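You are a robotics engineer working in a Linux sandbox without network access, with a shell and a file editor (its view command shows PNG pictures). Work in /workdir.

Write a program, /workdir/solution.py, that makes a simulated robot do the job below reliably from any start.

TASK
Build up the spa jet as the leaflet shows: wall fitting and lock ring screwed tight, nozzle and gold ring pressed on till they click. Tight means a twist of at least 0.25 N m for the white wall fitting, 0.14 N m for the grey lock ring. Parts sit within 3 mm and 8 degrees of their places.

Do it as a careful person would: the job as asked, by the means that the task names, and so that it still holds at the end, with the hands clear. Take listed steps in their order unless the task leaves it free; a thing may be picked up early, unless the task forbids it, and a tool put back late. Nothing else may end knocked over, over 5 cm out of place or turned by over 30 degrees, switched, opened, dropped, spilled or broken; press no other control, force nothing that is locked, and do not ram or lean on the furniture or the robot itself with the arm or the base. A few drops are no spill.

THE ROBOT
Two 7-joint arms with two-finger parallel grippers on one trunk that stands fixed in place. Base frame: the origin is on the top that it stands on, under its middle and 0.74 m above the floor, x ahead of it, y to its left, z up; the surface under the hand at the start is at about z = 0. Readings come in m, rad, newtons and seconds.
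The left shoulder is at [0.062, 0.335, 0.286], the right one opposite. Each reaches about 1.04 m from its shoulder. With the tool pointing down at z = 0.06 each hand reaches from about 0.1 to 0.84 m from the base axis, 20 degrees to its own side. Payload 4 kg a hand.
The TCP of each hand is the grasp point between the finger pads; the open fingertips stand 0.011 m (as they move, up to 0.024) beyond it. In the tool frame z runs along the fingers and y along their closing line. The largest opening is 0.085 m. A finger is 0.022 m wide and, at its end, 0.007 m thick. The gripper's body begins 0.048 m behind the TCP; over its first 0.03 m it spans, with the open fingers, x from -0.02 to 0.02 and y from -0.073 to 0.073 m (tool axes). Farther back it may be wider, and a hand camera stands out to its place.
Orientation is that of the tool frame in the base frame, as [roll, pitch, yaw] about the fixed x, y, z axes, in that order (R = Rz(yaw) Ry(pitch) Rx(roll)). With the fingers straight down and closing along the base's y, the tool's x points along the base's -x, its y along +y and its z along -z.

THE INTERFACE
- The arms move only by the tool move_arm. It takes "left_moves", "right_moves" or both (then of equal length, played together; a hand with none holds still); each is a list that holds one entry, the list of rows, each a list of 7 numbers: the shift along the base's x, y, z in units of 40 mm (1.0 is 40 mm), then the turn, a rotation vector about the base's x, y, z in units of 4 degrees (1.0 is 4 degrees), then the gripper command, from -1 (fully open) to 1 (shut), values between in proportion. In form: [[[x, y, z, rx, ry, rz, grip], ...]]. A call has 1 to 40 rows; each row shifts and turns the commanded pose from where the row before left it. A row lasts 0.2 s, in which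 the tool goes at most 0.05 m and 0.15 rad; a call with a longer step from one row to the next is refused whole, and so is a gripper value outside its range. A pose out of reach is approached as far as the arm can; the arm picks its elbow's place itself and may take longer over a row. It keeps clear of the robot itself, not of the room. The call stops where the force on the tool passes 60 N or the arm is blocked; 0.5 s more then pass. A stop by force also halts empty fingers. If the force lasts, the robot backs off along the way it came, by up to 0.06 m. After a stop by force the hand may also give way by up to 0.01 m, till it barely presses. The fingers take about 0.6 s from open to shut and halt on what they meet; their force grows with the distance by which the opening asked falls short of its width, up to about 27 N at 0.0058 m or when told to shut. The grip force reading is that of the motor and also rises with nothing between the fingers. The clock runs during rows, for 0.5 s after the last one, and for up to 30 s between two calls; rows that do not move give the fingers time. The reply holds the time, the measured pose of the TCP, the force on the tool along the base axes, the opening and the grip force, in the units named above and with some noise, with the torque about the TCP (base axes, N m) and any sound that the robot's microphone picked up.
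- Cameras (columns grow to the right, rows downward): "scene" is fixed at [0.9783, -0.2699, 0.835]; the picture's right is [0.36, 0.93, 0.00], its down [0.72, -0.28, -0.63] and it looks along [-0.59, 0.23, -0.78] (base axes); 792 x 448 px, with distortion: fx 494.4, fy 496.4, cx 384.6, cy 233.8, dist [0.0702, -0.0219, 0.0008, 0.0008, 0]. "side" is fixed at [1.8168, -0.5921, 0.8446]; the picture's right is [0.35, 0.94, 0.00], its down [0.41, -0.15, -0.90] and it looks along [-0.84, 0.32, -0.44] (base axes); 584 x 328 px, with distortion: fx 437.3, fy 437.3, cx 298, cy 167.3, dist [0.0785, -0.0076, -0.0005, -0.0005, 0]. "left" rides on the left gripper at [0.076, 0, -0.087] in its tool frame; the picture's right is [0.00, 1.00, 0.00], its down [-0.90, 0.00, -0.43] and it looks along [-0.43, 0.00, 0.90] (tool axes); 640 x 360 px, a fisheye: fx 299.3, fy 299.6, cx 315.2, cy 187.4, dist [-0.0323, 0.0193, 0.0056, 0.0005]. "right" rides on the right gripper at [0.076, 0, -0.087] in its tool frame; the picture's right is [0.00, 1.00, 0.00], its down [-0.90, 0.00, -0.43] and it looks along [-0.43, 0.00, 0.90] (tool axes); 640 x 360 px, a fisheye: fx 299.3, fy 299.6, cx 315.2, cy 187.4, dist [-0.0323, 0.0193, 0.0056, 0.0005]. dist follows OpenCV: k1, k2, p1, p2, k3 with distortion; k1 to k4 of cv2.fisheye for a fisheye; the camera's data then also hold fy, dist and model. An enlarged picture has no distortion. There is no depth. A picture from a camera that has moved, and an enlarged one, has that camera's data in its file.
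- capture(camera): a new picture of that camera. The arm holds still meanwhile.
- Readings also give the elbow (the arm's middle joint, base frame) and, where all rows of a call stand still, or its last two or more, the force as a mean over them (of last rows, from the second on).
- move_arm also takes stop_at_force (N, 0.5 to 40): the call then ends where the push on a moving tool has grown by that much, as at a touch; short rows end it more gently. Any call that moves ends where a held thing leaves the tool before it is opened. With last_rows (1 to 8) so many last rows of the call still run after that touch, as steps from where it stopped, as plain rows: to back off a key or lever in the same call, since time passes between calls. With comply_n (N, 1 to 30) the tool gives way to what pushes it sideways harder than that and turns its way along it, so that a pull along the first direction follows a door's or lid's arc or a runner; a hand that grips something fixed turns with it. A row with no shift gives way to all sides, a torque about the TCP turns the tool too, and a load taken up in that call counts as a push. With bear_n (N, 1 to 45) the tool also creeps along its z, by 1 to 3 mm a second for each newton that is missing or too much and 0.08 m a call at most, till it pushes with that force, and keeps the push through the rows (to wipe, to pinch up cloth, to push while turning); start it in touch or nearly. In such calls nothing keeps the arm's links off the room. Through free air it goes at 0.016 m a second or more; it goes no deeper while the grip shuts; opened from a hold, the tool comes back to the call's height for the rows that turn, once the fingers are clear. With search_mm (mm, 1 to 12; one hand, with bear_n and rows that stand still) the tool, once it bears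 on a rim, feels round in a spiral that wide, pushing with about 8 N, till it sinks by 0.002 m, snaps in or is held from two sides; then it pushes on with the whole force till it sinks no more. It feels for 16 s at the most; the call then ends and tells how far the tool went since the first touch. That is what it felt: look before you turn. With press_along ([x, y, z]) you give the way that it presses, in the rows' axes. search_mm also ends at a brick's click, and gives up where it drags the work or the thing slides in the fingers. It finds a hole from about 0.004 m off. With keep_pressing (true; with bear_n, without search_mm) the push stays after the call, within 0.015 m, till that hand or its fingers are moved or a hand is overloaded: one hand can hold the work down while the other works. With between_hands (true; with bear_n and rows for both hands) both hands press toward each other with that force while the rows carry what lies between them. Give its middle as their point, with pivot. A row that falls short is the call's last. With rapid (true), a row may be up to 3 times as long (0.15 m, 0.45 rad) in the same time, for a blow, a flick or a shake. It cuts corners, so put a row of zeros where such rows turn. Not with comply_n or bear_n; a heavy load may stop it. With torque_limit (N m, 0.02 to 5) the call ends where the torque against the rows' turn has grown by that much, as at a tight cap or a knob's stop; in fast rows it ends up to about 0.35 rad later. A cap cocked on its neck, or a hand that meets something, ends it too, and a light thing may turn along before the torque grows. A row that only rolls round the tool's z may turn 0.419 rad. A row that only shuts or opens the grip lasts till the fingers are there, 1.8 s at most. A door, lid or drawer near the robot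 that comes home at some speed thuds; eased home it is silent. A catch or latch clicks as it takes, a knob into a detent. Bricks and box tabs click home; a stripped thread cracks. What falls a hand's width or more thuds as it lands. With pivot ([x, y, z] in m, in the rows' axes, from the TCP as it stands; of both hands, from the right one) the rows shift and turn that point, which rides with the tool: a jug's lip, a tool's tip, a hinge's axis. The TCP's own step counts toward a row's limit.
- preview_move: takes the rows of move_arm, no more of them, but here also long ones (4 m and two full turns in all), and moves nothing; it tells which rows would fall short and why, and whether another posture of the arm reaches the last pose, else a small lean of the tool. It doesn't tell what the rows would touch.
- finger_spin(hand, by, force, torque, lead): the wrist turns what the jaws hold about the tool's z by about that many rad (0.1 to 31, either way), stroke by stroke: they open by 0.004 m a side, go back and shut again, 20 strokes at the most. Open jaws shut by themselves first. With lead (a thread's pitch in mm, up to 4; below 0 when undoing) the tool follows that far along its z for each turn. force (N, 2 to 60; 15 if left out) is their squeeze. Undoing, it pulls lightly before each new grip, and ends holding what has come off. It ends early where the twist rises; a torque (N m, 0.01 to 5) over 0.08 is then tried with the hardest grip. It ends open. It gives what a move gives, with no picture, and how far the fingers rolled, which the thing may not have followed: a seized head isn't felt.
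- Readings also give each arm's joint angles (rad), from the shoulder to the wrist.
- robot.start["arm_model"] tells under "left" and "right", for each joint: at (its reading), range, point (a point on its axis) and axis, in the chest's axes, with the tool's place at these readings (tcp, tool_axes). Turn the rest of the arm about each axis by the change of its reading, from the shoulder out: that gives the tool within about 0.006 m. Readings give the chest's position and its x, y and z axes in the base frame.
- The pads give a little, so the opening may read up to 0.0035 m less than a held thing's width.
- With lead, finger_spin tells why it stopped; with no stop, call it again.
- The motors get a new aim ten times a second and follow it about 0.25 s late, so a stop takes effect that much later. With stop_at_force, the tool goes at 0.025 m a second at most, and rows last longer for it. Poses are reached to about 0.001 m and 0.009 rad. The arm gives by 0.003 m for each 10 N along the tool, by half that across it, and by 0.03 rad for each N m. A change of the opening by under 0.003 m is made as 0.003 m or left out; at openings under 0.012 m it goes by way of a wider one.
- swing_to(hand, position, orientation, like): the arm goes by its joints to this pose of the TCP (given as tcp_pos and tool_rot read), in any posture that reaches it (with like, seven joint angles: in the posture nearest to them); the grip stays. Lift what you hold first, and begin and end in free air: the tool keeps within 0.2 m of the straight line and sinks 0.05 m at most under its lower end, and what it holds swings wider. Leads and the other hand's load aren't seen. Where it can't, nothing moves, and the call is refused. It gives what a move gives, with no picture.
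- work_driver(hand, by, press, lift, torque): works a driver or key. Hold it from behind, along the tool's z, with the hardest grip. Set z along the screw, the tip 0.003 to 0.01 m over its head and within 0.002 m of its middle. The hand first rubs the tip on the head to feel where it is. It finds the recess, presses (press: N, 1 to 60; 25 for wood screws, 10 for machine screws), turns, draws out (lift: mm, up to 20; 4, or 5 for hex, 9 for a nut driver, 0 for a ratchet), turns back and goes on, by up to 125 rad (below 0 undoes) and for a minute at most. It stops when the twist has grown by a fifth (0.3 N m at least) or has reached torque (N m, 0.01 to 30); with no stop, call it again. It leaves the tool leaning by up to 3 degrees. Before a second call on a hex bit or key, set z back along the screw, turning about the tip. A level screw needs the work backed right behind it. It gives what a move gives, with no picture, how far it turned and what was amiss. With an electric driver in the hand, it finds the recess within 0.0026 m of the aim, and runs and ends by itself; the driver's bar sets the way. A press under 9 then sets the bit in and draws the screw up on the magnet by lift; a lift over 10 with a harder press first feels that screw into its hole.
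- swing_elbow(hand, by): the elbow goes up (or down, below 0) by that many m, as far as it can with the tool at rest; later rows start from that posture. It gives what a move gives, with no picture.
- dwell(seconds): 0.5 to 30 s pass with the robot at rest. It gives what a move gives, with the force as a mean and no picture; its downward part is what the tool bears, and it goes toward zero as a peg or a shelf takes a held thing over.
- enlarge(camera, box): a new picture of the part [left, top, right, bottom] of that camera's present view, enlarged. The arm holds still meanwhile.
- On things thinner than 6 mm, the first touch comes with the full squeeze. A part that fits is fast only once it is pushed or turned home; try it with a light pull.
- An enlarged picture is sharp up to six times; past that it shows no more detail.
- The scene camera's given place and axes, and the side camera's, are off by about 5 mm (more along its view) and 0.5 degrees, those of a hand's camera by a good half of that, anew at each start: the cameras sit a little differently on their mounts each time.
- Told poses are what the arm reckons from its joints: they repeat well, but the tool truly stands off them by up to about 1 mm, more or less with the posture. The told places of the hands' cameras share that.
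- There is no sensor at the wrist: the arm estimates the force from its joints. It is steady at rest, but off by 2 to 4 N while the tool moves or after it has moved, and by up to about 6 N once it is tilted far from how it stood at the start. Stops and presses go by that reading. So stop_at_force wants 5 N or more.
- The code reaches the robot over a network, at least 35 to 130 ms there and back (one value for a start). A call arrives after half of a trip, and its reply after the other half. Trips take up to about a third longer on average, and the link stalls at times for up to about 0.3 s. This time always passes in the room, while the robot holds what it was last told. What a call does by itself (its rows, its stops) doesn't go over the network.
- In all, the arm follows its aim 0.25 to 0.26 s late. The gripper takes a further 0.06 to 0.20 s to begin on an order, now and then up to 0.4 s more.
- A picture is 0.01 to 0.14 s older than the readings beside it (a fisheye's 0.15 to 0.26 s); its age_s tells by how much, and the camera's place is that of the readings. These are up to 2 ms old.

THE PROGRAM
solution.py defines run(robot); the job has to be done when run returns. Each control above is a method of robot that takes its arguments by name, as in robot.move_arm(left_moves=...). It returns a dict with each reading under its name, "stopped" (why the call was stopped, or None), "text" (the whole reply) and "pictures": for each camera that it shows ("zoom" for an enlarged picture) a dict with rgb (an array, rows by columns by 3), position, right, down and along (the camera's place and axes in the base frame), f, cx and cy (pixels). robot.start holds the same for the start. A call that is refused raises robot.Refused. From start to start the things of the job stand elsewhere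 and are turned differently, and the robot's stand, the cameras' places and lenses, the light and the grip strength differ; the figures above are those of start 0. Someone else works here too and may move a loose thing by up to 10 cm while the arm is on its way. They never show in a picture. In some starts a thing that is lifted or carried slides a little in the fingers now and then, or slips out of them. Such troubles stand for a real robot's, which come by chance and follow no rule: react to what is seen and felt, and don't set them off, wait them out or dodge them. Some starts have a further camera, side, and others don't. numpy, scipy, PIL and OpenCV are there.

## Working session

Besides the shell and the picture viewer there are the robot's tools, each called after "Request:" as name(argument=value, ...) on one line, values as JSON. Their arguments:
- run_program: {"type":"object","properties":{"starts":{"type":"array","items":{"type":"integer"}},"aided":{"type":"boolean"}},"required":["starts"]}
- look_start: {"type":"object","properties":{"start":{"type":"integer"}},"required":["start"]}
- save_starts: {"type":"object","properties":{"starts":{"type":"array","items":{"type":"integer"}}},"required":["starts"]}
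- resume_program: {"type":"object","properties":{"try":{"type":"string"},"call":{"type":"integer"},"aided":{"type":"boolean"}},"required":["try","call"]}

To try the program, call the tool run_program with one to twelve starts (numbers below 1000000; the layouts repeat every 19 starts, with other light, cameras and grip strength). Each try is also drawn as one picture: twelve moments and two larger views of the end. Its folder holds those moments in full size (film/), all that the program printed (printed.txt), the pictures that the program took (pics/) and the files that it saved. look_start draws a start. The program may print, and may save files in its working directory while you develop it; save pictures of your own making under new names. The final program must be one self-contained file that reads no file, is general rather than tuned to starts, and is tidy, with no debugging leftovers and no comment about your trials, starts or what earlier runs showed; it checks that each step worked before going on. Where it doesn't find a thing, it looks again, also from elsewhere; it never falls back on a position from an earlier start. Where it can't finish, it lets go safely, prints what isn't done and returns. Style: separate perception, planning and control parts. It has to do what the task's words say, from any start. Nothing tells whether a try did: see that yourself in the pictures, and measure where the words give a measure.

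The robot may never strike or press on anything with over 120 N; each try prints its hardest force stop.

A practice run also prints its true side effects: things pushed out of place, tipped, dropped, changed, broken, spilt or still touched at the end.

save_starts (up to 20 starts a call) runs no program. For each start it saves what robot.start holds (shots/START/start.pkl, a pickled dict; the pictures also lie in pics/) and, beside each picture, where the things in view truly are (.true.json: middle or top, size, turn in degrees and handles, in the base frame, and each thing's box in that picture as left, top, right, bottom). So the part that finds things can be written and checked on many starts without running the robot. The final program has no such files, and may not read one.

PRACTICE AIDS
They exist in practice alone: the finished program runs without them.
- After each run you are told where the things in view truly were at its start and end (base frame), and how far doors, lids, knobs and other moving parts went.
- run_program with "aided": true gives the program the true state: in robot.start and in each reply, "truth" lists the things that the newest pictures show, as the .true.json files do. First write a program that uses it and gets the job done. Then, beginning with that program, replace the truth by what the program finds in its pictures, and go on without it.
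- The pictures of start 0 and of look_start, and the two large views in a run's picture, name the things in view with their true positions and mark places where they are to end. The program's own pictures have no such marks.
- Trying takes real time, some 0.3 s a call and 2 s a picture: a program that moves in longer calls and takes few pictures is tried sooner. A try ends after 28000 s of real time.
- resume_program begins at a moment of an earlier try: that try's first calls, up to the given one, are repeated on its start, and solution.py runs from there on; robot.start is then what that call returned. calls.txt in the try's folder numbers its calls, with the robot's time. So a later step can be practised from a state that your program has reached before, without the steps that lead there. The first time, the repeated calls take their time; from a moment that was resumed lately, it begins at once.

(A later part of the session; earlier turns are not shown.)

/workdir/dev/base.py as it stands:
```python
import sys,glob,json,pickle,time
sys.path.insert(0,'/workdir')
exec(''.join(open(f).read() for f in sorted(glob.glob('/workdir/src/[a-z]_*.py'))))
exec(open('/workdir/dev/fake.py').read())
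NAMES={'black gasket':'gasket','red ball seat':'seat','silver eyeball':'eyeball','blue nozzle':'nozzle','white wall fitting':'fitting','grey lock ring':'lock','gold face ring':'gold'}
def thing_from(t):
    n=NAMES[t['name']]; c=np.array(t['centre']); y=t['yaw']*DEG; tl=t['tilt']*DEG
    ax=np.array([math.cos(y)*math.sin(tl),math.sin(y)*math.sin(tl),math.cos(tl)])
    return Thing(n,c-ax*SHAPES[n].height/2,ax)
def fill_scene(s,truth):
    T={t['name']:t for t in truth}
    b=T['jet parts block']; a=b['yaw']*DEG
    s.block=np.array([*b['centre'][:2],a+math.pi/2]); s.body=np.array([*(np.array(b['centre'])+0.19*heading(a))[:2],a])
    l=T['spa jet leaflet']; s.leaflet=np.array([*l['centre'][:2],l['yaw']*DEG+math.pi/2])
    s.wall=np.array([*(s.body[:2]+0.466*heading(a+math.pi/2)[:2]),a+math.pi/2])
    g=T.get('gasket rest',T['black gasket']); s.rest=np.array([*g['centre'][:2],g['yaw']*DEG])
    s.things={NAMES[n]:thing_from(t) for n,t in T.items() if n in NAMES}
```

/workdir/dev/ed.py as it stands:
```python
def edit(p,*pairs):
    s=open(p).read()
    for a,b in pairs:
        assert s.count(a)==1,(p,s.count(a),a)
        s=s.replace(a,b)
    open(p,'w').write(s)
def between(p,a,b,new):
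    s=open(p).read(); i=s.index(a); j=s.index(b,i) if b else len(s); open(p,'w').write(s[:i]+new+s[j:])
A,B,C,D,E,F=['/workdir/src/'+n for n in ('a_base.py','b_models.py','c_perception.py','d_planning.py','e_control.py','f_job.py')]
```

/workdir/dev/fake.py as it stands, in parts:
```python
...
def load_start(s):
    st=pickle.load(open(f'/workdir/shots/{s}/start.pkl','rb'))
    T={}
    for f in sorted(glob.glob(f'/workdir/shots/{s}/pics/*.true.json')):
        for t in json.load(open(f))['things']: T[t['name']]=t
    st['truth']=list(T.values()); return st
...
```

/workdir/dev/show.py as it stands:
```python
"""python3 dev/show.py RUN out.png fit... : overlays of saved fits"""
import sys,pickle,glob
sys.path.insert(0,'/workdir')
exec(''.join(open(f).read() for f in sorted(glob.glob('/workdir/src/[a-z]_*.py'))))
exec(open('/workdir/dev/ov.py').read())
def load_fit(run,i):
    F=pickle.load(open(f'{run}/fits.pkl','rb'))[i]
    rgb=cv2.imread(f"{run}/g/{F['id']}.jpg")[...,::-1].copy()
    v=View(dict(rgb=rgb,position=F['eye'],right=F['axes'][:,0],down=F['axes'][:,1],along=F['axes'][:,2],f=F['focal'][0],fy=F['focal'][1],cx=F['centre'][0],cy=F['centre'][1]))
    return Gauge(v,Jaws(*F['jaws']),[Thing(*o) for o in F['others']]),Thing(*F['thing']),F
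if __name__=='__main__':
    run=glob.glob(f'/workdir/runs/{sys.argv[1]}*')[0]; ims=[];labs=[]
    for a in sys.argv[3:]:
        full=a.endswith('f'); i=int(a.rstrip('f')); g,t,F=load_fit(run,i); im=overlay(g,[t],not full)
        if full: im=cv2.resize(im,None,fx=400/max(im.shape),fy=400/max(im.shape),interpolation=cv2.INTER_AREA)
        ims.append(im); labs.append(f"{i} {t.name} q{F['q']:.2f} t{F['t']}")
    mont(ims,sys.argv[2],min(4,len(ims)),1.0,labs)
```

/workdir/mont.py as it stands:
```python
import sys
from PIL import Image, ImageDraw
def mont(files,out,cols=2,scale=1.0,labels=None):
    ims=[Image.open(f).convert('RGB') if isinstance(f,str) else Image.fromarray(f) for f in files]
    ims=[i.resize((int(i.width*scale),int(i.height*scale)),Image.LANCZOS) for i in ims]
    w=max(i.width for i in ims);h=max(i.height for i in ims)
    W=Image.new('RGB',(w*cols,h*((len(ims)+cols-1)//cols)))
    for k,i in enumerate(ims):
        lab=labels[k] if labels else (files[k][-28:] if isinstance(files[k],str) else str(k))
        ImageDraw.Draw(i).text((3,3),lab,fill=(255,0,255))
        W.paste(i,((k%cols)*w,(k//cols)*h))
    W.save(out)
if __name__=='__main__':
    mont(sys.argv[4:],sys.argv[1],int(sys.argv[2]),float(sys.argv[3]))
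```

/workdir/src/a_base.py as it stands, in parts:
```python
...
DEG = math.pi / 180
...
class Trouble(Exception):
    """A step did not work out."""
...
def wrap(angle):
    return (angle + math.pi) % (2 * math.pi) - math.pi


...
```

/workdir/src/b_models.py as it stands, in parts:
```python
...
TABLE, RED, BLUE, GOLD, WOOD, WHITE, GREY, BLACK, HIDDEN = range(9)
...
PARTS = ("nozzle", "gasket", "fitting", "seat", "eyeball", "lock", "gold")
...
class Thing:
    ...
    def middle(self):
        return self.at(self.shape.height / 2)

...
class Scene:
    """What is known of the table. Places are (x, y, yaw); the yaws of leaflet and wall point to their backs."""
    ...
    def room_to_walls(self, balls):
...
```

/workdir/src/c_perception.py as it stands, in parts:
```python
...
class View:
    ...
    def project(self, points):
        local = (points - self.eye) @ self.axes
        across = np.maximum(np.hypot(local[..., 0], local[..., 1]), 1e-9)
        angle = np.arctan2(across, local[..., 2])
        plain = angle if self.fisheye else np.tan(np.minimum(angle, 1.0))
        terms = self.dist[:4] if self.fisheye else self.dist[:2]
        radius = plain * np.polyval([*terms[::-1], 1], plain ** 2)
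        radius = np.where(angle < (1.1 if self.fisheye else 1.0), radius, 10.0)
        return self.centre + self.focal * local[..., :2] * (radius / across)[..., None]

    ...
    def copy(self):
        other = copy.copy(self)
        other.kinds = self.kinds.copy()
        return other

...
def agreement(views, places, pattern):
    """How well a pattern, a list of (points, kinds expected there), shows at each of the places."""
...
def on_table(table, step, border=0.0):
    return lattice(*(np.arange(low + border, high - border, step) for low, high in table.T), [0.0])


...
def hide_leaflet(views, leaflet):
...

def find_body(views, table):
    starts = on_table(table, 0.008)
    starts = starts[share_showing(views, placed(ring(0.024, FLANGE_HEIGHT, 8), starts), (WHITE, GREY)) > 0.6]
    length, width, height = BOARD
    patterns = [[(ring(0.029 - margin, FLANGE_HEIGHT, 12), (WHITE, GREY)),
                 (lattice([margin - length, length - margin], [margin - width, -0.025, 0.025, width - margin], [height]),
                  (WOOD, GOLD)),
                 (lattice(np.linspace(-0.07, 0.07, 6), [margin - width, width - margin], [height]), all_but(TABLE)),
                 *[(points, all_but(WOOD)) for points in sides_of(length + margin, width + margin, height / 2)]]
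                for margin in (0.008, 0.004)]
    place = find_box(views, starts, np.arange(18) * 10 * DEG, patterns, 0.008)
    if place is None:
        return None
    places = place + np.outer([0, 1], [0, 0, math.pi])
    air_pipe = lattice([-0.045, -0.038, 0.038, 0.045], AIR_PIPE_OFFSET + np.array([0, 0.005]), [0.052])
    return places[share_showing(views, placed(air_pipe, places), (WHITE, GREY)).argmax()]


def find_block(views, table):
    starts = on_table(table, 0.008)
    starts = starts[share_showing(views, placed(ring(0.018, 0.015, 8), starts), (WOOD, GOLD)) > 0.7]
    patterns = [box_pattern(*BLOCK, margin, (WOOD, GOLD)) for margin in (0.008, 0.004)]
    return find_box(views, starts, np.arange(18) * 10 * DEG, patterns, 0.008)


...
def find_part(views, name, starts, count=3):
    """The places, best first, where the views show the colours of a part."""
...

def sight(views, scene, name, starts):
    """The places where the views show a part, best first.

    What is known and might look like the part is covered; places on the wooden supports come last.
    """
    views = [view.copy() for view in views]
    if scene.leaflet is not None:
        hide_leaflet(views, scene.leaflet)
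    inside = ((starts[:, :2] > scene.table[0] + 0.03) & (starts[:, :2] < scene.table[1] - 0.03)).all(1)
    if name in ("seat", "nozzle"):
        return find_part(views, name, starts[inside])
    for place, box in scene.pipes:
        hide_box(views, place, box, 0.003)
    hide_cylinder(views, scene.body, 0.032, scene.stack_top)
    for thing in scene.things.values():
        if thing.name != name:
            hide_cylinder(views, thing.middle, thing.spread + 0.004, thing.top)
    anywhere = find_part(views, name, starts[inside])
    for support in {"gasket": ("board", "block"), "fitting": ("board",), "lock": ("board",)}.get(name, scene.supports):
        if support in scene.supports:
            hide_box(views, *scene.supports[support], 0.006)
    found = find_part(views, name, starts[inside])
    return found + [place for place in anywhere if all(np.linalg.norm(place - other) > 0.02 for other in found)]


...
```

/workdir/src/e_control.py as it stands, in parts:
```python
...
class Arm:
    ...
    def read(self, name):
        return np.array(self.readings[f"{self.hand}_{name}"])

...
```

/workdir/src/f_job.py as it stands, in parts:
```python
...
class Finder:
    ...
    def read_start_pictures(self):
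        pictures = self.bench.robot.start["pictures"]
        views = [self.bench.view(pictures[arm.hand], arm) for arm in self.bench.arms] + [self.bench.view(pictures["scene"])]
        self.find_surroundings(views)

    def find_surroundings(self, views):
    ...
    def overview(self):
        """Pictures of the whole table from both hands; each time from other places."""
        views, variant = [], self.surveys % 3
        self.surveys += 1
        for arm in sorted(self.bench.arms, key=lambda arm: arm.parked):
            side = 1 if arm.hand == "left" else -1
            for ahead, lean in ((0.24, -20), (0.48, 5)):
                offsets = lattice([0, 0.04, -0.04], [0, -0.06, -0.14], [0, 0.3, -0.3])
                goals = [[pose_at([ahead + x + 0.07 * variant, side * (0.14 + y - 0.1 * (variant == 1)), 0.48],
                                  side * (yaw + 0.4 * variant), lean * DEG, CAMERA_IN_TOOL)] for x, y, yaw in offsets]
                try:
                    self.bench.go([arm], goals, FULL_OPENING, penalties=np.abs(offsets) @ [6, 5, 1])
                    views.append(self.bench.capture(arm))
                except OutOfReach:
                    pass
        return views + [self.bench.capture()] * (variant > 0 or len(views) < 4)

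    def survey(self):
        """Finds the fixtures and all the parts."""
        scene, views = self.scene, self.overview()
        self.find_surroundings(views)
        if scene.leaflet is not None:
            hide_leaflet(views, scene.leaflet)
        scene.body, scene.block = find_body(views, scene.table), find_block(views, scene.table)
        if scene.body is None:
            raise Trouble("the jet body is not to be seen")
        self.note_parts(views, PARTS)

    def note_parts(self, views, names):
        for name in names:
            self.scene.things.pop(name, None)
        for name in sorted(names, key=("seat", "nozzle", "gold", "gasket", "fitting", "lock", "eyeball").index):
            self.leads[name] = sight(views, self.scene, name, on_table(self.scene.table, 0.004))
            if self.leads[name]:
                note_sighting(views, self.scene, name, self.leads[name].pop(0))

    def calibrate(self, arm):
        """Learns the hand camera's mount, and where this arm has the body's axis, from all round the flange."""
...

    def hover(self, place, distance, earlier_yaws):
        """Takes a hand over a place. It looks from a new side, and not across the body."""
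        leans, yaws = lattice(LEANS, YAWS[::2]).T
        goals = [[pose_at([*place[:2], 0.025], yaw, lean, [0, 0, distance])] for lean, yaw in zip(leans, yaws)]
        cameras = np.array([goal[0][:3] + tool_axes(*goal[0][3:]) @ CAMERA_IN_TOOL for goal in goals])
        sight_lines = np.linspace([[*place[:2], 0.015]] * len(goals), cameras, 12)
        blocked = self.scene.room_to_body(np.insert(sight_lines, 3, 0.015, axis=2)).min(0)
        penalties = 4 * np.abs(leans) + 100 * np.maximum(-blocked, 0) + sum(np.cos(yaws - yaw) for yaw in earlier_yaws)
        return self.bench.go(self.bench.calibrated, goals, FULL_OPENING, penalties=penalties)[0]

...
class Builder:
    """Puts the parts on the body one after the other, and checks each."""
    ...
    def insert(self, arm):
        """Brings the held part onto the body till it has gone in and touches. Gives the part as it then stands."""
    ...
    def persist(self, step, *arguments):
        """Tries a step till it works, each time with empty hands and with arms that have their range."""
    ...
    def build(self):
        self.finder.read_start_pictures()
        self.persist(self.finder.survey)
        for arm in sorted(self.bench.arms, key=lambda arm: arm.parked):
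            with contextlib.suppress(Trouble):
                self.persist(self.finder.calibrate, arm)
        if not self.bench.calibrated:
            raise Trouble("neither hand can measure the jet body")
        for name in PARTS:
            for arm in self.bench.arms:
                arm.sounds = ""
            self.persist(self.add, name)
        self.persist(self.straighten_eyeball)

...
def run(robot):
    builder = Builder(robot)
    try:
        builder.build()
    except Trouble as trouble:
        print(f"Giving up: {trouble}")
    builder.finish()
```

```bash
cd /workdir && head -20 runs/034_start12/log.txt | cut -c1-330; cat runs/034_start12/calls.txt | cut -c1-200; head -5 runs/029_start12/log.txt | cut -c1-300; sed -n 1,60p runs/034_start17/log.txt | cut -c1-170
```

```text
  19.3 #11   overview 4
  19.3 #11   survey body[0.408 0.338 0.977] seat[800.8 -12.5] nozzle[197.8 -229.5] gold[619.8 77.8] gasket[167.0 -46.5] fitting[217.0 93.8] lock[724.5 -85.0] eyeball[364.8 -127.0]
  19.3 #11   !! calibrate Trouble the right hand can't measure the jet body
  19.3 #11   !! calibrate Trouble the right hand can't measure the jet body
  19.3 #11   !! calibrate Trouble the right hand can't measure the jet body
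  19.3 #11   !! calibrate Trouble the right hand can't measure the jet body
  19.3 #11   !! calibrate Trouble the right hand can't measure the jet body
  19.3 #11   !! calibrate Trouble the right hand can't measure the jet body
  19.3 #11   !! calibrate Trouble the right hand can't measure the jet body
  19.3 #11   !! calibrate Trouble the right hand can't measure the jet body
  25.9 #12   !! calibrate Trouble the left hand can't measure the jet body
  25.9 #12   !! calibrate Trouble the left hand can't measure the jet body
  25.9 #12   !! calibrate Trouble the left hand can't measure the jet body
  25.9 #12   !! calibrate Trouble the left hand can't measure the jet body
  25.9 #12   !! calibrate Trouble the left hand can't measure the jet body
  25.9 #12   !! calibrate Trouble the left hand can't measure the jet body
  25.9 #12   !! calibrate Trouble the left hand can't measure the jet body
  25.9 #12   !! calibrate Trouble the left hand can't measure the jet body
  25.9 #12 END
1 4.1 s move_arm
2 6.2 s move_arm
3 6.2 s capture
4 9.1 s move_arm
5 9.1 s capture
6 12.8 s move_arm
7 16.4 s move_arm
8 16.4 s capture
9 19.3 s move_arm
10 19.4 s capture
11 19.5 s capture
12 25.9 s move_arm
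  19.4 #11   overview 4
  19.4 #11   survey body[ 0.494 -0.018  0.   ] seat[803.5 -14.5] nozzle[199.6 -230.7] gold[619.0 74.0] gasket[166.8 -47.7] fitting[215.5 93.4] lock[723.1 -86.5] eyeball[365.0 -125.7]
  38.8 #19   calibrate right [-0.6 -1.0 0.7 6.6 2.7 1.5] [500.2 -17.3 0.0]
  61.7 #28   calibrate left [1.2 0.7 3.6 -5.6 -4.4 -2.7] [500.0 -16.5 0.0]
  61.7 #28 add =========== nozzle
   3.7 #1 unwind right [-1.4  0.1 -2.1  1.1  1.   1.4  2.2]
  12.0 #5   unwind right True [ 0.2 -0.1 -0.4  1.1  0.9  1.3  2.3]
  27.8 #15   overview 4
  27.8 #15   survey body[ 0.452 -0.015 -0.005] seat[703.0 80.0] nozzle[124.4 45.9] gold[533.5 -222.5] gasket[119.4 -50.1] fitting[407.5 -143.5] lock[767.3 -143.9] eyeball
  47.3 #23   calibrate right [1.1 0.5 0.8 5.2 -1.5 -1.1] [450.1 -15.3 0.0]
  70.5 #32   calibrate left [-0.5 1.3 0.5 -5.6 -3.1 -1.9] [449.7 -15.3 0.0]
  70.5 #32 add =========== nozzle
  75.0 #33   hover left [124.4 45.9] 0.075 yaw-150 lean0
  75.0 #35    measure g9/8 nozzle foot[109.9 49.0 8.6] tilt91.7 err[-0.4 0.6 -0.8] ttilt90 q0.81
  85.1 #38    measure g10/9 nozzle foot[109.4 49.0 9.2] tilt92.0 err[-1.0 0.5 -0.4] ttilt90 q0.90
  90.3 #43    measure g11/10 nozzle foot[109.3 48.8 9.4] tilt92.2 err[-1.0 0.4 -0.2] ttilt90 q0.93
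  92.5 #46    measure g12/11 nozzle foot[108.7 50.9 10.0] tilt92.8 err[-0.7 1.2 0.2] ttilt90 q0.90
  94.3 #47   pick left yaw-12 lean-46 w12.4 held[16.6 1.4 41.0] lean_up47.0
 100.2 #48      move_arm {} p [193.0 120.4 74.0] F [-1.2, -0.8, -2.1] w 0.0 stopped in row 26 (left hand): the held thing left the tool; the commanded pose is now the mea
 101.2 #49   !! check_hold Trouble the nozzle slipped out of the fingers
 101.2 #49 add =========== nozzle
 112.8 #51   hover right [180.4 129.9] 0.075 yaw120 lean0
 115.5 #53   hover right [228.9 65.5] 0.075 yaw120 lean-0
 115.5 #55    measure g13/12 nozzle foot[215.9 60.0 21.5] tilt84.6 err[4.9 -5.4 15.1] ttilt90 q0.59
 115.5 #55    measure g13/13 nozzle foot[211.6 64.2 8.4] tilt91.5 err[0.5 0.3 -0.1] ttilt90 q0.84
 120.2 #58    measure g14/14 nozzle foot[211.2 64.6 8.4] tilt91.6 err[0.2 1.0 -0.0] ttilt90 q0.90
 123.3 #61    measure g15/15 nozzle foot[210.8 70.9 8.9] tilt92.2 err[-0.3 7.3 0.3] ttilt90 q0.73
 123.3 #61   !! confirm Trouble the nozzle has been moved
 125.7 #63 add =========== nozzle
 129.3 #65   hover right [228.5 65.3] 0.075 yaw90 lean0
 129.3 #67    measure g16/16 nozzle foot[212.1 56.3 23.2] tilt89.8 err[1.1 -7.5 15.3] ttilt90 q0.64
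 129.3 #67    measure g16/17 nozzle foot[211.5 64.1 8.8] tilt91.9 err[0.5 0.2 0.2] ttilt90 q0.86
 133.4 #70    measure g17/18 nozzle foot[211.2 64.2 8.5] tilt91.5 err[0.2 0.5 0.1] ttilt90 q0.87
 137.6 #74    measure g18/19 nozzle foot[211.2 70.1 9.5] tilt93.2 err[0.2 5.9 0.5] ttilt90 q0.78
 137.6 #74   !! confirm Trouble the nozzle has been moved
 140.0 #76 add =========== nozzle
 143.5 #78   hover right [228.5 65.2] 0.075 yaw90 lean-0
 143.5 #80    measure g19/20 nozzle foot[212.3 56.5 23.3] tilt89.9 err[1.2 -7.4 15.3] ttilt90 q0.60
 143.5 #80    measure g19/21 nozzle foot[211.6 64.1 8.7] tilt91.2 err[0.6 0.1 0.3] ttilt90 q0.86
 148.1 #83    measure g20/22 nozzle foot[211.3 63.9 8.8] tilt91.2 err[0.3 0.1 0.4] ttilt90 q0.86
 151.2 #86    measure g21/23 nozzle foot[211.2 70.1 9.8] tilt93.1 err[0.1 5.9 0.9] ttilt90 q0.79
 151.2 #86   !! confirm Trouble the nozzle has been moved
 153.6 #88 add =========== nozzle
 156.8 #90   hover right [228.6 65.1] 0.075 yaw90 lean-0
 156.8 #92    measure g22/24 nozzle foot[212.3 56.3 23.4] tilt89.7 err[1.2 -7.6 15.4] ttilt90 q0.63
 156.8 #92    measure g22/25 nozzle foot[211.6 64.0 8.7] tilt91.8 err[0.5 0.0 0.2] ttilt90 q0.89
 161.0 #95    measure g23/26 nozzle foot[211.1 64.6 8.6] tilt91.6 err[0.0 1.0 0.2] ttilt90 q0.90
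 165.2 #99    measure g24/27 nozzle foot[211.0 67.8 9.4] tilt92.0 err[-0.1 4.5 0.8] ttilt90 q0.74
 167.3 #102    measure g25/28 nozzle foot[211.1 67.5 9.7] tilt91.4 err[0.1 4.1 1.3] ttilt90 q0.69
 169.1 #103   pick right yaw94 lean15 w34.0 held[-0.1 16.8 17.5] lean_up146.1
 171.7 #105    choose1 g26/29 nozzle foot[158.1 143.8 39.1] tilt92.0 err[0.1 4.1 0.6] ttilt90 q0.71 moved [-0.3 -0.4 0.6]
 175.3 #107   feel_down touch=True foot[158.4 144.9 9.8]
 183.3 #113   set_down [175.2 144.8 60.2] yaw90 lean0
 186.6 #115   hover right [175.4 145.2] 0.075 yaw90 lean0
 186.6 #117    measure g27/30 nozzle foot[158.0 140.3 8.7] tilt91.5 err[0.0 0.2 0.2] ttilt90 q0.87
 193.1 #120    measure g28/31 nozzle foot[159.8 140.9 8.4] tilt89.5 err[1.8 0.7 0.5] ttilt90 q0.87
 196.3 #123    measure g29/32 nozzle foot[160.1 140.7 8.2] tilt89.5 err[2.1 0.5 0.3] ttilt90 q0.92
 198.5 #126    measure g30/33 nozzle foot[159.6 141.3 7.8] tilt89.3 err[1.6 1.1 -0.0] ttilt91 q0.96
 200.2 #127   pick right yaw180 lean46 w11.5 held[-14.1 -0.9 42.2] lean_up-43.7
 205.3 #129    choose1 g31/34 nozzle foot[175.4 -178.2 29.8] tilt0.9 err[1.1 -0.2 0.8] ttilt2 q0.95 moved [-0.2 0.6 -0.7]
 208.8 #131   feel_down touch=True foot[175.4 -179.6 0.8]
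 216.8 #137   set_down [182.0 -154.5 89.9] yaw75 lean-44
 221.9 #138 unwind right [ 1.8 -0.4  0.8  1.7  1.7  1.4 -1.3]
 230.2 #142   unwind right True [-0.1 -0.2 -0.4  1.6  1.1  0.8 -1.2]
 237.7 #144   hover left [175.2 -179.5] 0.075 yaw180 lean-0
```

View /workdir/runs/034_start12/film.png

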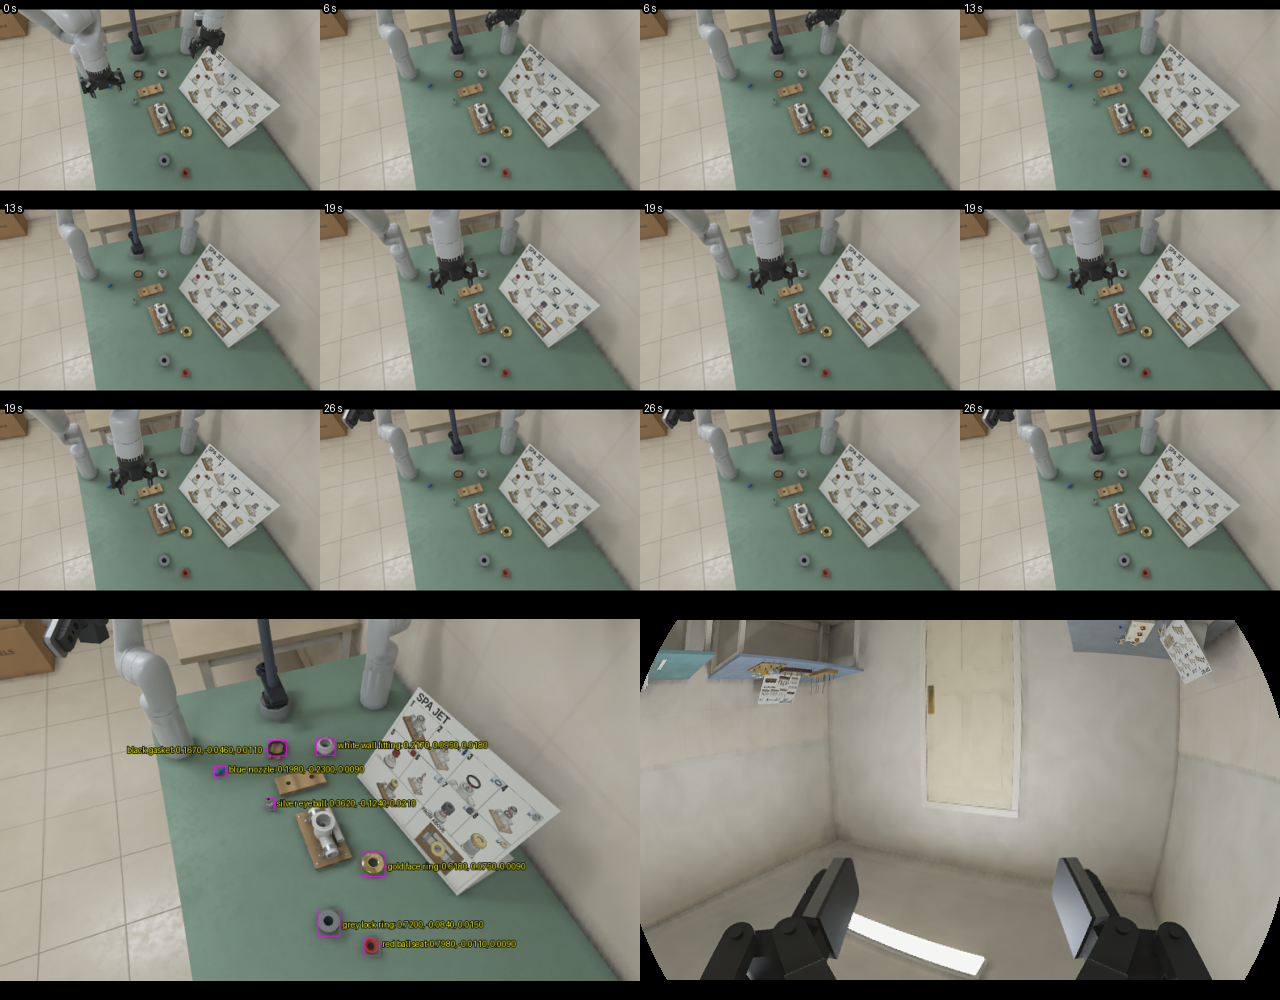

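```bash
cd /workdir && ls runs/034_start12/pics | head -30; cat dev/fake.py | head -60; ls dev
```

```text
000_left.json
000_left.png
000_right.json
000_right.png
000_scene.json
000_scene.png
000_side.json
000_side.png
004_left.json
004_left.png
006_left.json
006_left.png
010_right.json
010_right.png
013_right.json
013_right.png
014_scene.json
014_scene.png
import pickle,json,glob,sys,time
def load_start(s):
    st=pickle.load(open(f'/workdir/shots/{s}/start.pkl','rb'))
    T={}
    for f in sorted(glob.glob(f'/workdir/shots/{s}/pics/*.true.json')):
        for t in json.load(open(f))['things']: T[t['name']]=t
    st['truth']=list(T.values()); return st
class Fake:
    class Refused(Exception): pass
    def __init__(s,start):
        s.start=start; s.ch={h:Chain(start,h) for h in HANDS}; s.q={h:np.array(start[h+'_joint angles']) for h in HANDS}; s.w={h:0.085 for h in HANDS}; s.t=0
    def rd(s):
        r={'stopped':None,'time_s':s.t}
        for h in HANDS:
            p,R,_,_=s.ch[h].forward(s.q[h]); r[h+'_tcp_pos']=p[0]; r[h+'_tool_rot']=Rotation.from_matrix(R[0]).as_euler('xyz'); r[h+'_joint angles']=s.q[h]; r[h+'_gripper_width']=s.w[h]
        return r
    def swing_to(s,hand,position,orientation,like):
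        s.q[hand]=np.array(like); s.t+=5; return s.rd()
    def move_arm(s,left_moves=None,right_moves=None,**k):
        for h,m in (('left',left_moves),('right',right_moves)):
            if m is None: continue
            p,R,_,_=s.ch[h].forward(s.q[h]); p=p[0]; R=R[0]
            for row in m[0]:
                p=p+0.04*np.array(row[:3]); R=turn(4*DEG*np.array(row[3:6]))@R
                yaw=math.atan2(-R[0,1],R[1,1]); pose=np.array([*p,yaw,math.atan2(R[:,2]@heading(yaw),-R[2,2])])
                s.q[h]=s.ch[h].follow(s.q[h][None],pose[None],5)[0][0]; s.w[h]=(1-row[6])/2*0.085; s.t+=0.2
        s.t+=0.7
        return s.rd()
aid.py
base.py
cal0.npy
data.py
e1.py
e10.py
e2.py
e3.py
e4.py
e5.py
e6.py
e7.py
e8.py
e9.py
ed.py
fake.py
geo.py
hook.py
kin0.py
l0.py
lib0.py
meas.py
meas2.py
meas3.py
ov.py
rep.sh
res.py
show.py
sim.py
t_eye.py
t_eye2.py
t_eye3.py
t_eye4.py
vw.py
```

```bash
cd /workdir && cat runs/034_start12/pics/004_left.json | head -c 700; echo; cat > dev/replay.py <<'EOF'
"""replays the survey of a run from its saved pictures"""
exec(open('/workdir/dev/base.py').read())
import re,os
def load_pic(f):
    p=json.load(open(f[:-4]+'.json')); p['rgb']=cv2.imread(f)[...,::-1].copy(); return p
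class Replay(Fake):
    def __init__(s,run):
        n=int(run.split('start')[1]); st=dict(load_start(n if os.path.exists(f'/workdir/shots/{n}') else n%19)); 
        st['pictures']={c:load_pic(f'{run}/pics/000_{c}.png') for c in ('left','right','scene')}
        super().__init__(st)
        s.pics=[f for f in sorted(glob.glob(f'{run}/pics/*.png')) if '/000_' not in f and 'zoom' not in f]
    def capture(s,camera):
        f=[x for x in s.pics if camera in x][0]; s.pics.remove(f); return {'pictures':{camera:load_pic(f)}}
def survey_views(run):
    B=Builder(Replay(run)); B.finder.read_start_pictures(); views=B.finder.overview(); B.finder.find_surroundings(views)
    if B.scene.leaflet is not None: hide_leaflet(views,B.scene.leaflet)
    return B,views
COL=np.uint8([[60,160,60],[255,0,0],[0,0,255],[255,220,0],[170,100,30],[255,255,255],[140,140,160],[0,0,0],[255,0,255]])
EOF
cat > /tmp/t.py <<'EOF'
exec(open('/workdir/dev/replay.py').read())
from mont import mont
B,views=survey_views('/workdir/runs/034_start12')
print(B.scene.table,B.scene.leaflet,find_body(views,B.scene.table))
mont([im for v in views for im in (v.rgb,COL[v.kinds])],'v/a.png',2,1.0,['']*8)
EOF
python3 /tmp/t.py
```

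```text
{"position": [0.2389, 0.139, 0.4808], "right": [-0.0024, 1.0, 0.003], "down": [0.995, 0.002, 0.0999], "along": [0.0999, 0.0032, -0.995], "f": 299.3, "cx": 315.2, "cy": 187.4, "fy": 299.6, "dist": [-0.0323, 0.0193, 0.0056, 0.0005], "model": "fisheye", "age_s": 0.213}
[[-0.145 -0.4  ]
 [ 1.185  0.46 ]] [0.5375     0.29       1.76714587] [0.40814286 0.338      0.97655327]
```

View /workdir/v/a.png

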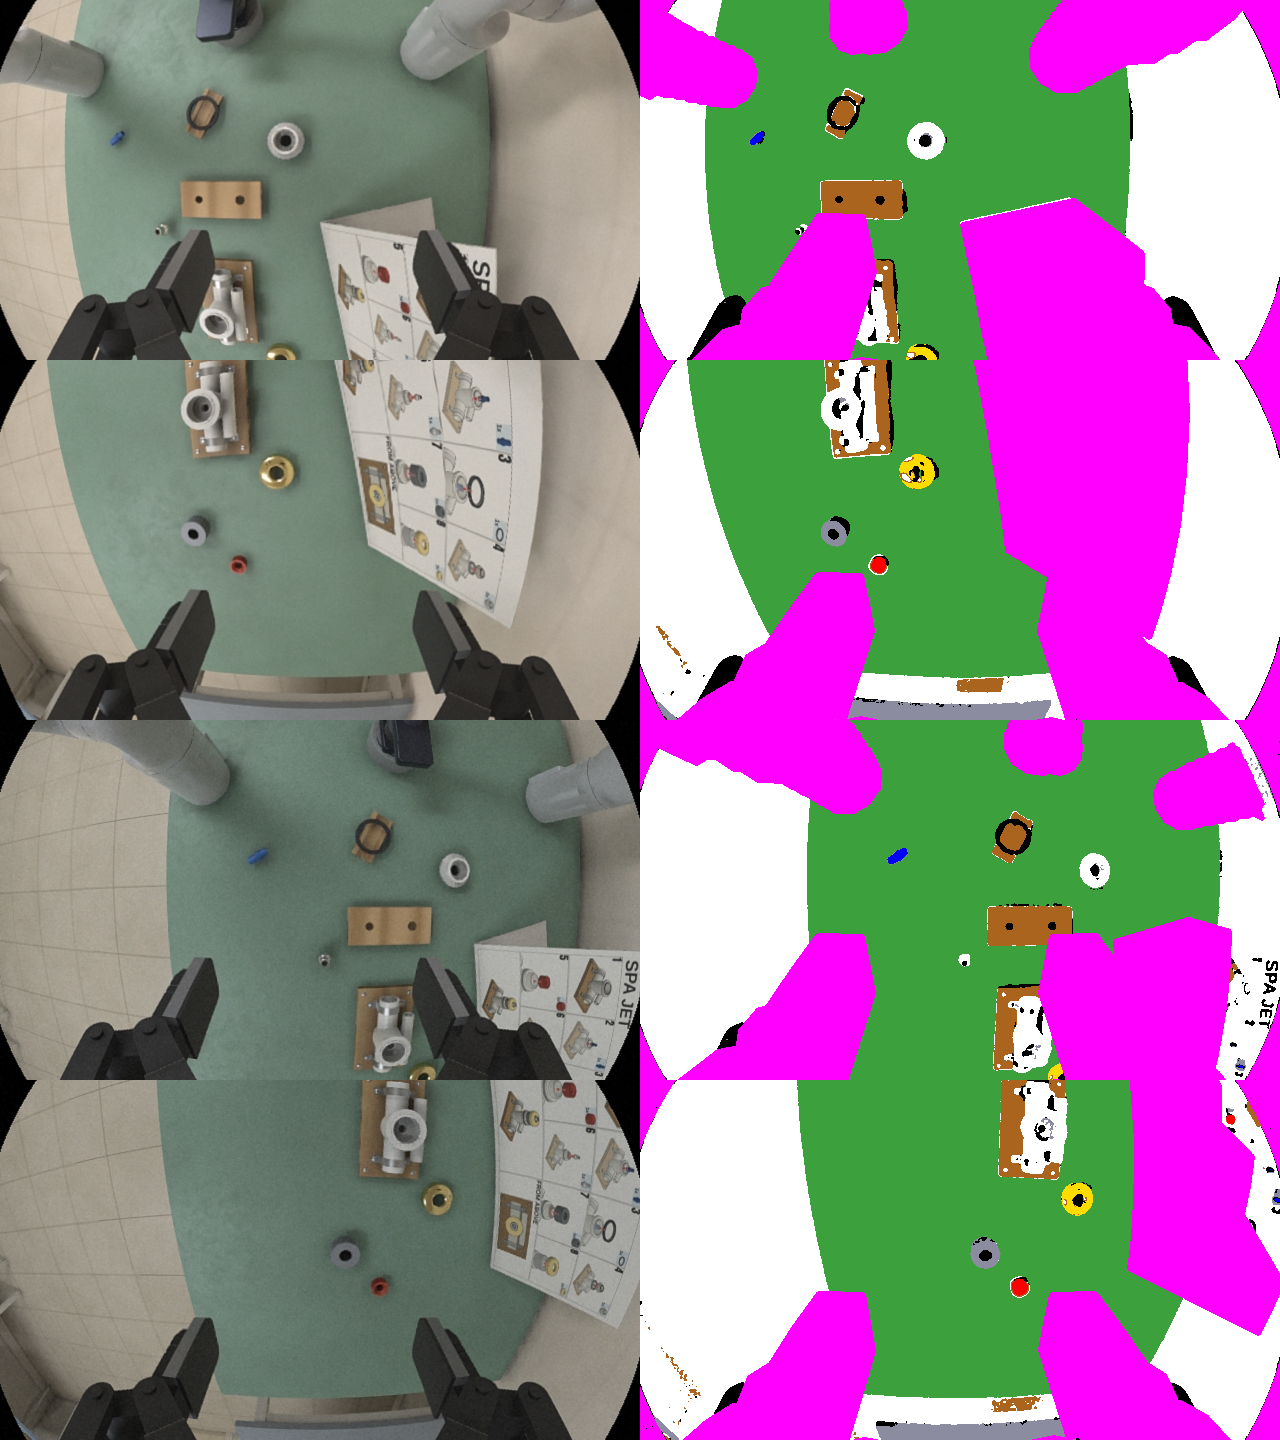

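```bash
cd /workdir && cat > /tmp/p4.py <<'EOF'
exec(open('/workdir/dev/ed.py').read())
edit(C,("""        radius = plain * np.polyval([*terms[::-1], 1], plain ** 2)
        radius = np.where(angle < (1.1 if self.fisheye else 1.0), radius, 10.0)
""","""        radius = plain * np.polyval([*terms[::-1], 1], np.minimum(plain, 1.15) ** 2)
        radius = np.where(angle < (1.5 if self.fisheye else 1.0), radius, 10.0)
"""),
("""def find_body(views, table):
    starts = on_table(table, 0.008)
""","""def in_the_open(scene, step):
    \"\"\"Places on the table that are clear of its edges, the leaflet and the wall.\"\"\"
    places = on_table(scene.table, step, border=0.03)
    return places[scene.room_to_walls(np.insert(places, 3, 0.0, axis=1)) > 0]


def find_body(views, starts):
"""),
("""def find_block(views, table):
    starts = on_table(table, 0.008)
""","""def find_block(views, starts):
"""))
edit(F,("""        scene.body, scene.block = find_body(views, scene.table), find_block(views, scene.table)
""","""        starts = in_the_open(scene, 0.008)
        scene.body, scene.block = find_body(views, starts), find_block(views, starts)
"""),
("""        return views + [self.bench.capture()] * (variant > 0 or len(views) < 4)
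""","""        return views + [self.bench.capture()] if variant or len(views) < 4 else views
"""),
("""        self.persist(self.finder.survey)
        for arm in sorted(self.bench.arms, key=lambda arm: arm.parked):
            with contextlib.suppress(Trouble):
                self.persist(self.finder.calibrate, arm)
        if not self.bench.calibrated:
            raise Trouble("neither hand can measure the jet body")
""","""        self.persist(self.finder.get_bearings)
"""),
("""    def hover(self, place""","""    def get_bearings(self):
        \"\"\"Surveys the table and calibrates the hands. An arm that fails at this twice is left out of the work.\"\"\"
        self.survey()
        for arm in 2 * sorted(self.bench.arms, key=lambda arm: arm.parked):
            if arm.body_axis is None:
                with contextlib.suppress(Trouble):
                    self.calibrate(arm)
        if not self.bench.calibrated:
            raise Trouble("the jet body is not where it seemed to be")

    def hover(self, place"""))
EOF
python3 /tmp/p4.py; cat > dev/t_survey.py <<'EOF'
exec(open('/workdir/dev/replay.py').read())
_fb=find_box
def find_box(views,starts,yaws,patterns,step):
    places=np.vstack([starts+[0,0,y] for y in yaws]); sc=agreement(views,places,patterns[0])
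    if len(sc):
        b=places[sc.argmax()]; far=np.linalg.norm(places[:,:2]-b[:2],axis=1)>0.06
        OUT.append(f"{sys._getframe(1).f_code.co_name[5:]} {sc.max():.2f}/{sc[far].max(initial=0):.2f}")
    return _fb(views,starts,yaws,patterns,step)
for run in sorted(sum((glob.glob(f'/workdir/runs/{a}*') for a in sys.argv[1:]),[])):
    OUT=[]
    try: B,views=survey_views(run)
    except Exception as e: print(run,'ERR',repr(e)); continue
    S=B.scene; T=Scene(); fill_scene(T,B.bench.robot.start['truth']); st=in_the_open(S,0.008)
    S.body,S.block=find_body(views,st),find_block(views,st)
    B.finder.note_parts(views,PARTS)
    errs={n:round(1e3*np.linalg.norm(S.things[n].middle[:2]-T.things[n].middle[:2])) if n in S.things else None for n in T.things}
    print(run[14:],OUT[1:4],'body',round(1e3*np.linalg.norm((S.body-T.body)[:2])),round(wrap(S.body[2]-T.body[2])/DEG),'block',round(1e3*np.linalg.norm((S.block-T.block)[:2])),{k:v for k,v in errs.items() if v is None or v>8},flush=True)
EOF
(python3 dev/t_survey.py 034 > /tmp/o1 &  python3 dev/t_survey.py 029 026 > /tmp/o2; wait); cat /tmp/o1 /tmp/o2
```

```text
034_start12 ['leaflet 0.63/0.20', 'body 0.52/0.19', 'block 0.96/0.00'] body 3 -1 block 3 {}
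034_start13 ['leaflet 0.68/0.27', 'body 0.79/0.00', 'block 0.97/0.16'] body 4 -2 block 7 {'seat': 9, 'gold': 9}
034_start16 ['leaflet 0.70/0.22', 'body 0.84/0.29', 'block 0.97/0.21'] body 5 -1 block 4 {'nozzle': 12}
034_start17 ['leaflet 0.53/0.23', 'body 0.65/0.19', 'block 0.97/0.18'] body 4 0 block 3 {}
034_start18 ['leaflet 0.77/0.29', 'body 0.67/0.16', 'block 0.70/0.15'] body 8 0 block 6 {}
034_start5 ['leaflet 0.60/0.24', 'body 0.76/0.29', 'block 0.97/0.32'] body 2 0 block 3 {'lock': 9, 'gold': 9}
026_start1 ['leaflet 0.75/0.20', 'body 0.66/0.23', 'block 0.80/0.13'] body 4 0 block 2 {}
026_start10 ['leaflet 0.61/0.26', 'body 0.69/0.08', 'block 0.96/0.13'] body 8 0 block 4 {'eyeball': 1088}
026_start11 ['leaflet 0.69/0.22', 'body 0.73/0.30', 'block 0.89/0.13'] body 1 -1 block 4 {}
026_start5 ['leaflet 0.60/0.23', 'body 0.76/0.30', 'block 0.97/0.24'] body 2 1 block 3 {}
026_start8 ['leaflet 0.84/0.29', 'body 0.67/0.30', 'block 0.73/0.12'] body 3 -2 block 4 {'lock': 13}
026_start9 ['leaflet 0.54/0.23', 'body 0.56/0.33', 'block 0.80/0.20'] body 3 2 block 2 {'eyeball': 906}
029_start11 ['leaflet 0.77/0.19', 'body 0.65/0.30', 'block 0.89/0.14'] body 2 -1 block 4 {}
029_start12 ['leaflet 0.50/0.28', 'body 0.55/0.18', 'block 0.86/0.15'] body 6 0 block 5 {}
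029_start13 ['leaflet 0.73/0.25', 'body 0.79/0.00', 'block 0.97/0.16'] body 4 1 block 5 {'nozzle': 9, 'lock': 9, 'gold': 9}
029_start14 ['leaflet 0.48/0.20', 'body 0.70/0.26', 'block 0.84/0.23'] body 4 0 block 0 {}
029_start15 ['leaflet 0.63/0.35', 'body 0.87/0.51', 'block 0.73/0.21'] body 4 1 block 4 {'lock': 9}
029_start5 ['leaflet 0.60/0.23', 'body 0.80/0.31', 'block 0.97/0.27'] body 2 0 block 3 {'lock': 9}
```

```bash
cd /workdir && grep -h survey runs/026_start10/log.txt runs/026_start9/log.txt | cut -c1-260; cat > /tmp/t.py <<'EOF'
exec(open('/workdir/dev/replay.py').read())
from mont import mont
ims=[]
for run in ('026_start10','026_start9'):
    B,views=survey_views('/workdir/runs/'+run); S=B.scene; T=Scene(); fill_scene(T,B.bench.robot.start['truth']); st=in_the_open(S,0.008)
    S.body,S.block=find_body(views,st),find_block(views,st); B.finder.note_parts(views,PARTS)
    print(S.table,S.things['eyeball'].middle,B.finder.leads['eyeball'],T.things['eyeball'].middle)
    for v in views:
        im=COL[v.kinds].copy()
        for t,c in ((S,(255,0,0)),(T,(0,0,255))): cv2.circle(im,tuple(int(x) for x in v.project(t.things['eyeball'].middle)),14,c,2)
        ims.append(im)
mont(ims,'v/a.png',2,1.0,['']*8)
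EOF
python3 /tmp/t.py
```

```text
  21.2 #11   survey body[ 0.326 -0.15   4.708] seat[304.3 -323.5] nozzle[183.9 116.6] gold[211.0 -108.5] gasket[264.0 172.0] fitting[365.1 145.4] lock[449.3 -219.0] eyeball[744.3 -782.3]
  30.5 #12   survey body[ 0.448 -0.017  0.01 ] seat[829.1 -122.6] nozzle[335.8 -17.5] gold[687.5 -75.2] gasket[157.1 -123.0] fitting[328.5 -164.0] lock[527.7 -189.9] eyeball[1101.0 125.3]
[[-0.05  -0.815]
 [ 0.805  0.525]] [ 0.742   -0.78675  0.021  ] [array([ 0.60775, -0.789  ,  0.     ]), array([ 0.6835, -0.7805,  0.    ]), array([0.386, 0.066, 0.   ]), array([0.2681 , 0.02175, 0.     ])] [0.228 0.172 0.021]
[[-0.15  -0.4  ]
 [ 1.13   0.455]] [1.101 0.126 0.021] [array([1.0995, 0.024 , 0.    ]), array([ 0.2245, -0.118 ,  0.    ]), array([ 0.242, -0.076,  0.   ]), array([ 0.2771, -0.0775,  0.    ])] [ 0.229 -0.12   0.012]
```

View /workdir/v/a.png

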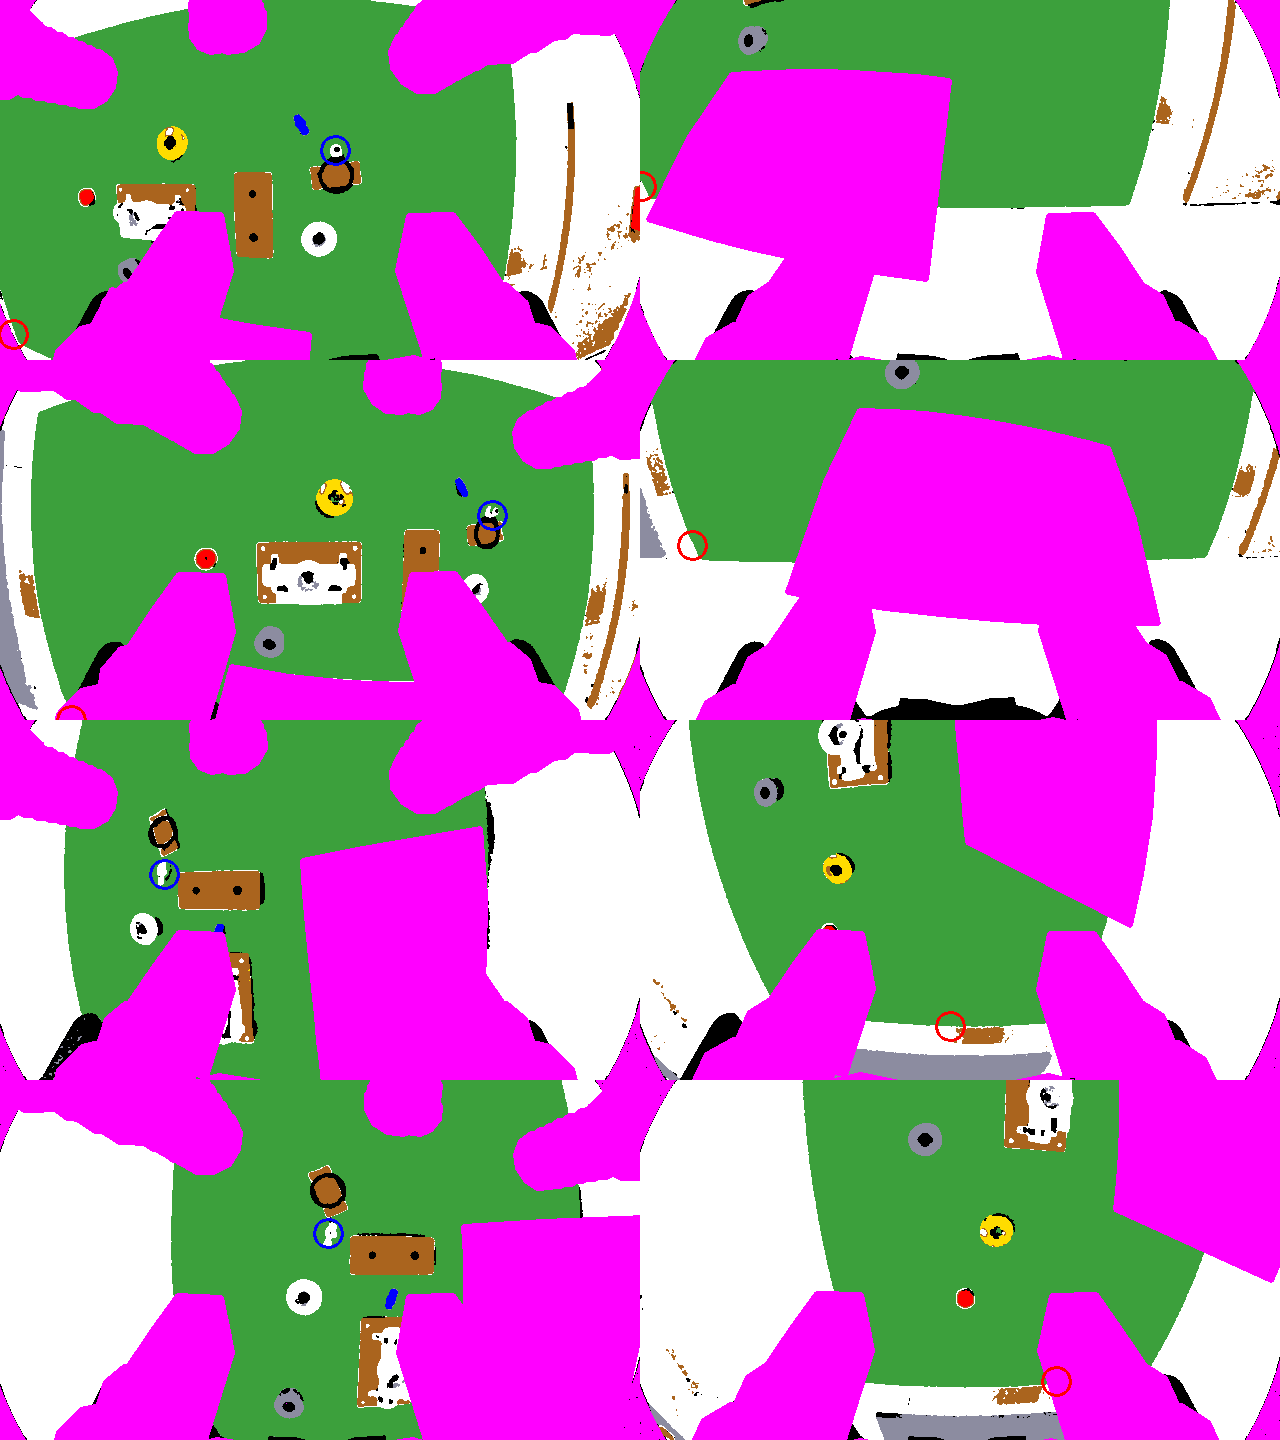

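```bash
cd /workdir && cat > /tmp/p5.py <<'EOF'
exec(open('/workdir/dev/ed.py').read())
edit(C,("""def sight(views, scene, name, starts):""",'''def hide_beyond_table(views, table):
    (left, near), (right, far) = table + [[0.02], [-0.02]]
    corners = np.array([[left, near, 0], [right, near, 0], [right, far, 0], [left, far, 0]])
    rim = np.linspace(corners, np.roll(corners, -1, 0), 60, axis=1).reshape(-1, 3)
    for view in views:
        inside = cv2.fillPoly(np.zeros_like(view.kinds), [np.round(view.project(rim)).astype(np.int32)], 1)
        view.kinds[inside == 0] = HIDDEN


def sight(views, scene, name, starts):'''),
("""    inside = ((starts[:, :2] > scene.table[0] + 0.03) & (starts[:, :2] < scene.table[1] - 0.03)).all(1)
    if name in ("seat", "nozzle"):
        return find_part(views, name, starts[inside])
""","""    hide_beyond_table(views, scene.table)
    if name in ("seat", "nozzle"):
        return find_part(views, name, starts)
"""),
("anywhere = find_part(views, name, starts[inside])","anywhere = find_part(views, name, starts)"),
("    found = find_part(views, name, starts[inside])","    found = find_part(views, name, starts)"))
EOF
python3 /tmp/p5.py; (python3 dev/t_survey.py 034 > /tmp/o1 &  python3 dev/t_survey.py 026 029_start1[45] > /tmp/o2; wait); cat /tmp/o1 /tmp/o2 | cut -c1-12,68-;  python3 dev/show.py 034_start17 v/a.png 13f 14f 15f 19f 15 19 27 28
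```

```text
034_start12 0'] body 3 -1 block 3 {}
034_start13 6'] body 4 -2 block 7 {'seat': 9, 'gold': 9}
034_start16 1'] body 5 -1 block 4 {'nozzle': 12}
034_start17 8'] body 4 0 block 3 {}
034_start18 5'] body 8 0 block 6 {}
034_start5 ['] body 2 0 block 3 {'lock': 9, 'gold': 9}
026_start1 ['] body 4 0 block 2 {}
026_start10 3'] body 8 0 block 4 {'eyeball': 781}
026_start11 3'] body 1 -1 block 4 {}
026_start5 ['] body 2 1 block 3 {}
026_start8 ['] body 3 -2 block 4 {'lock': 13}
026_start9 ['] body 3 2 block 2 {}
029_start14 3'] body 4 0 block 0 {}
029_start15 1'] body 4 1 block 4 {'lock': 9}
```

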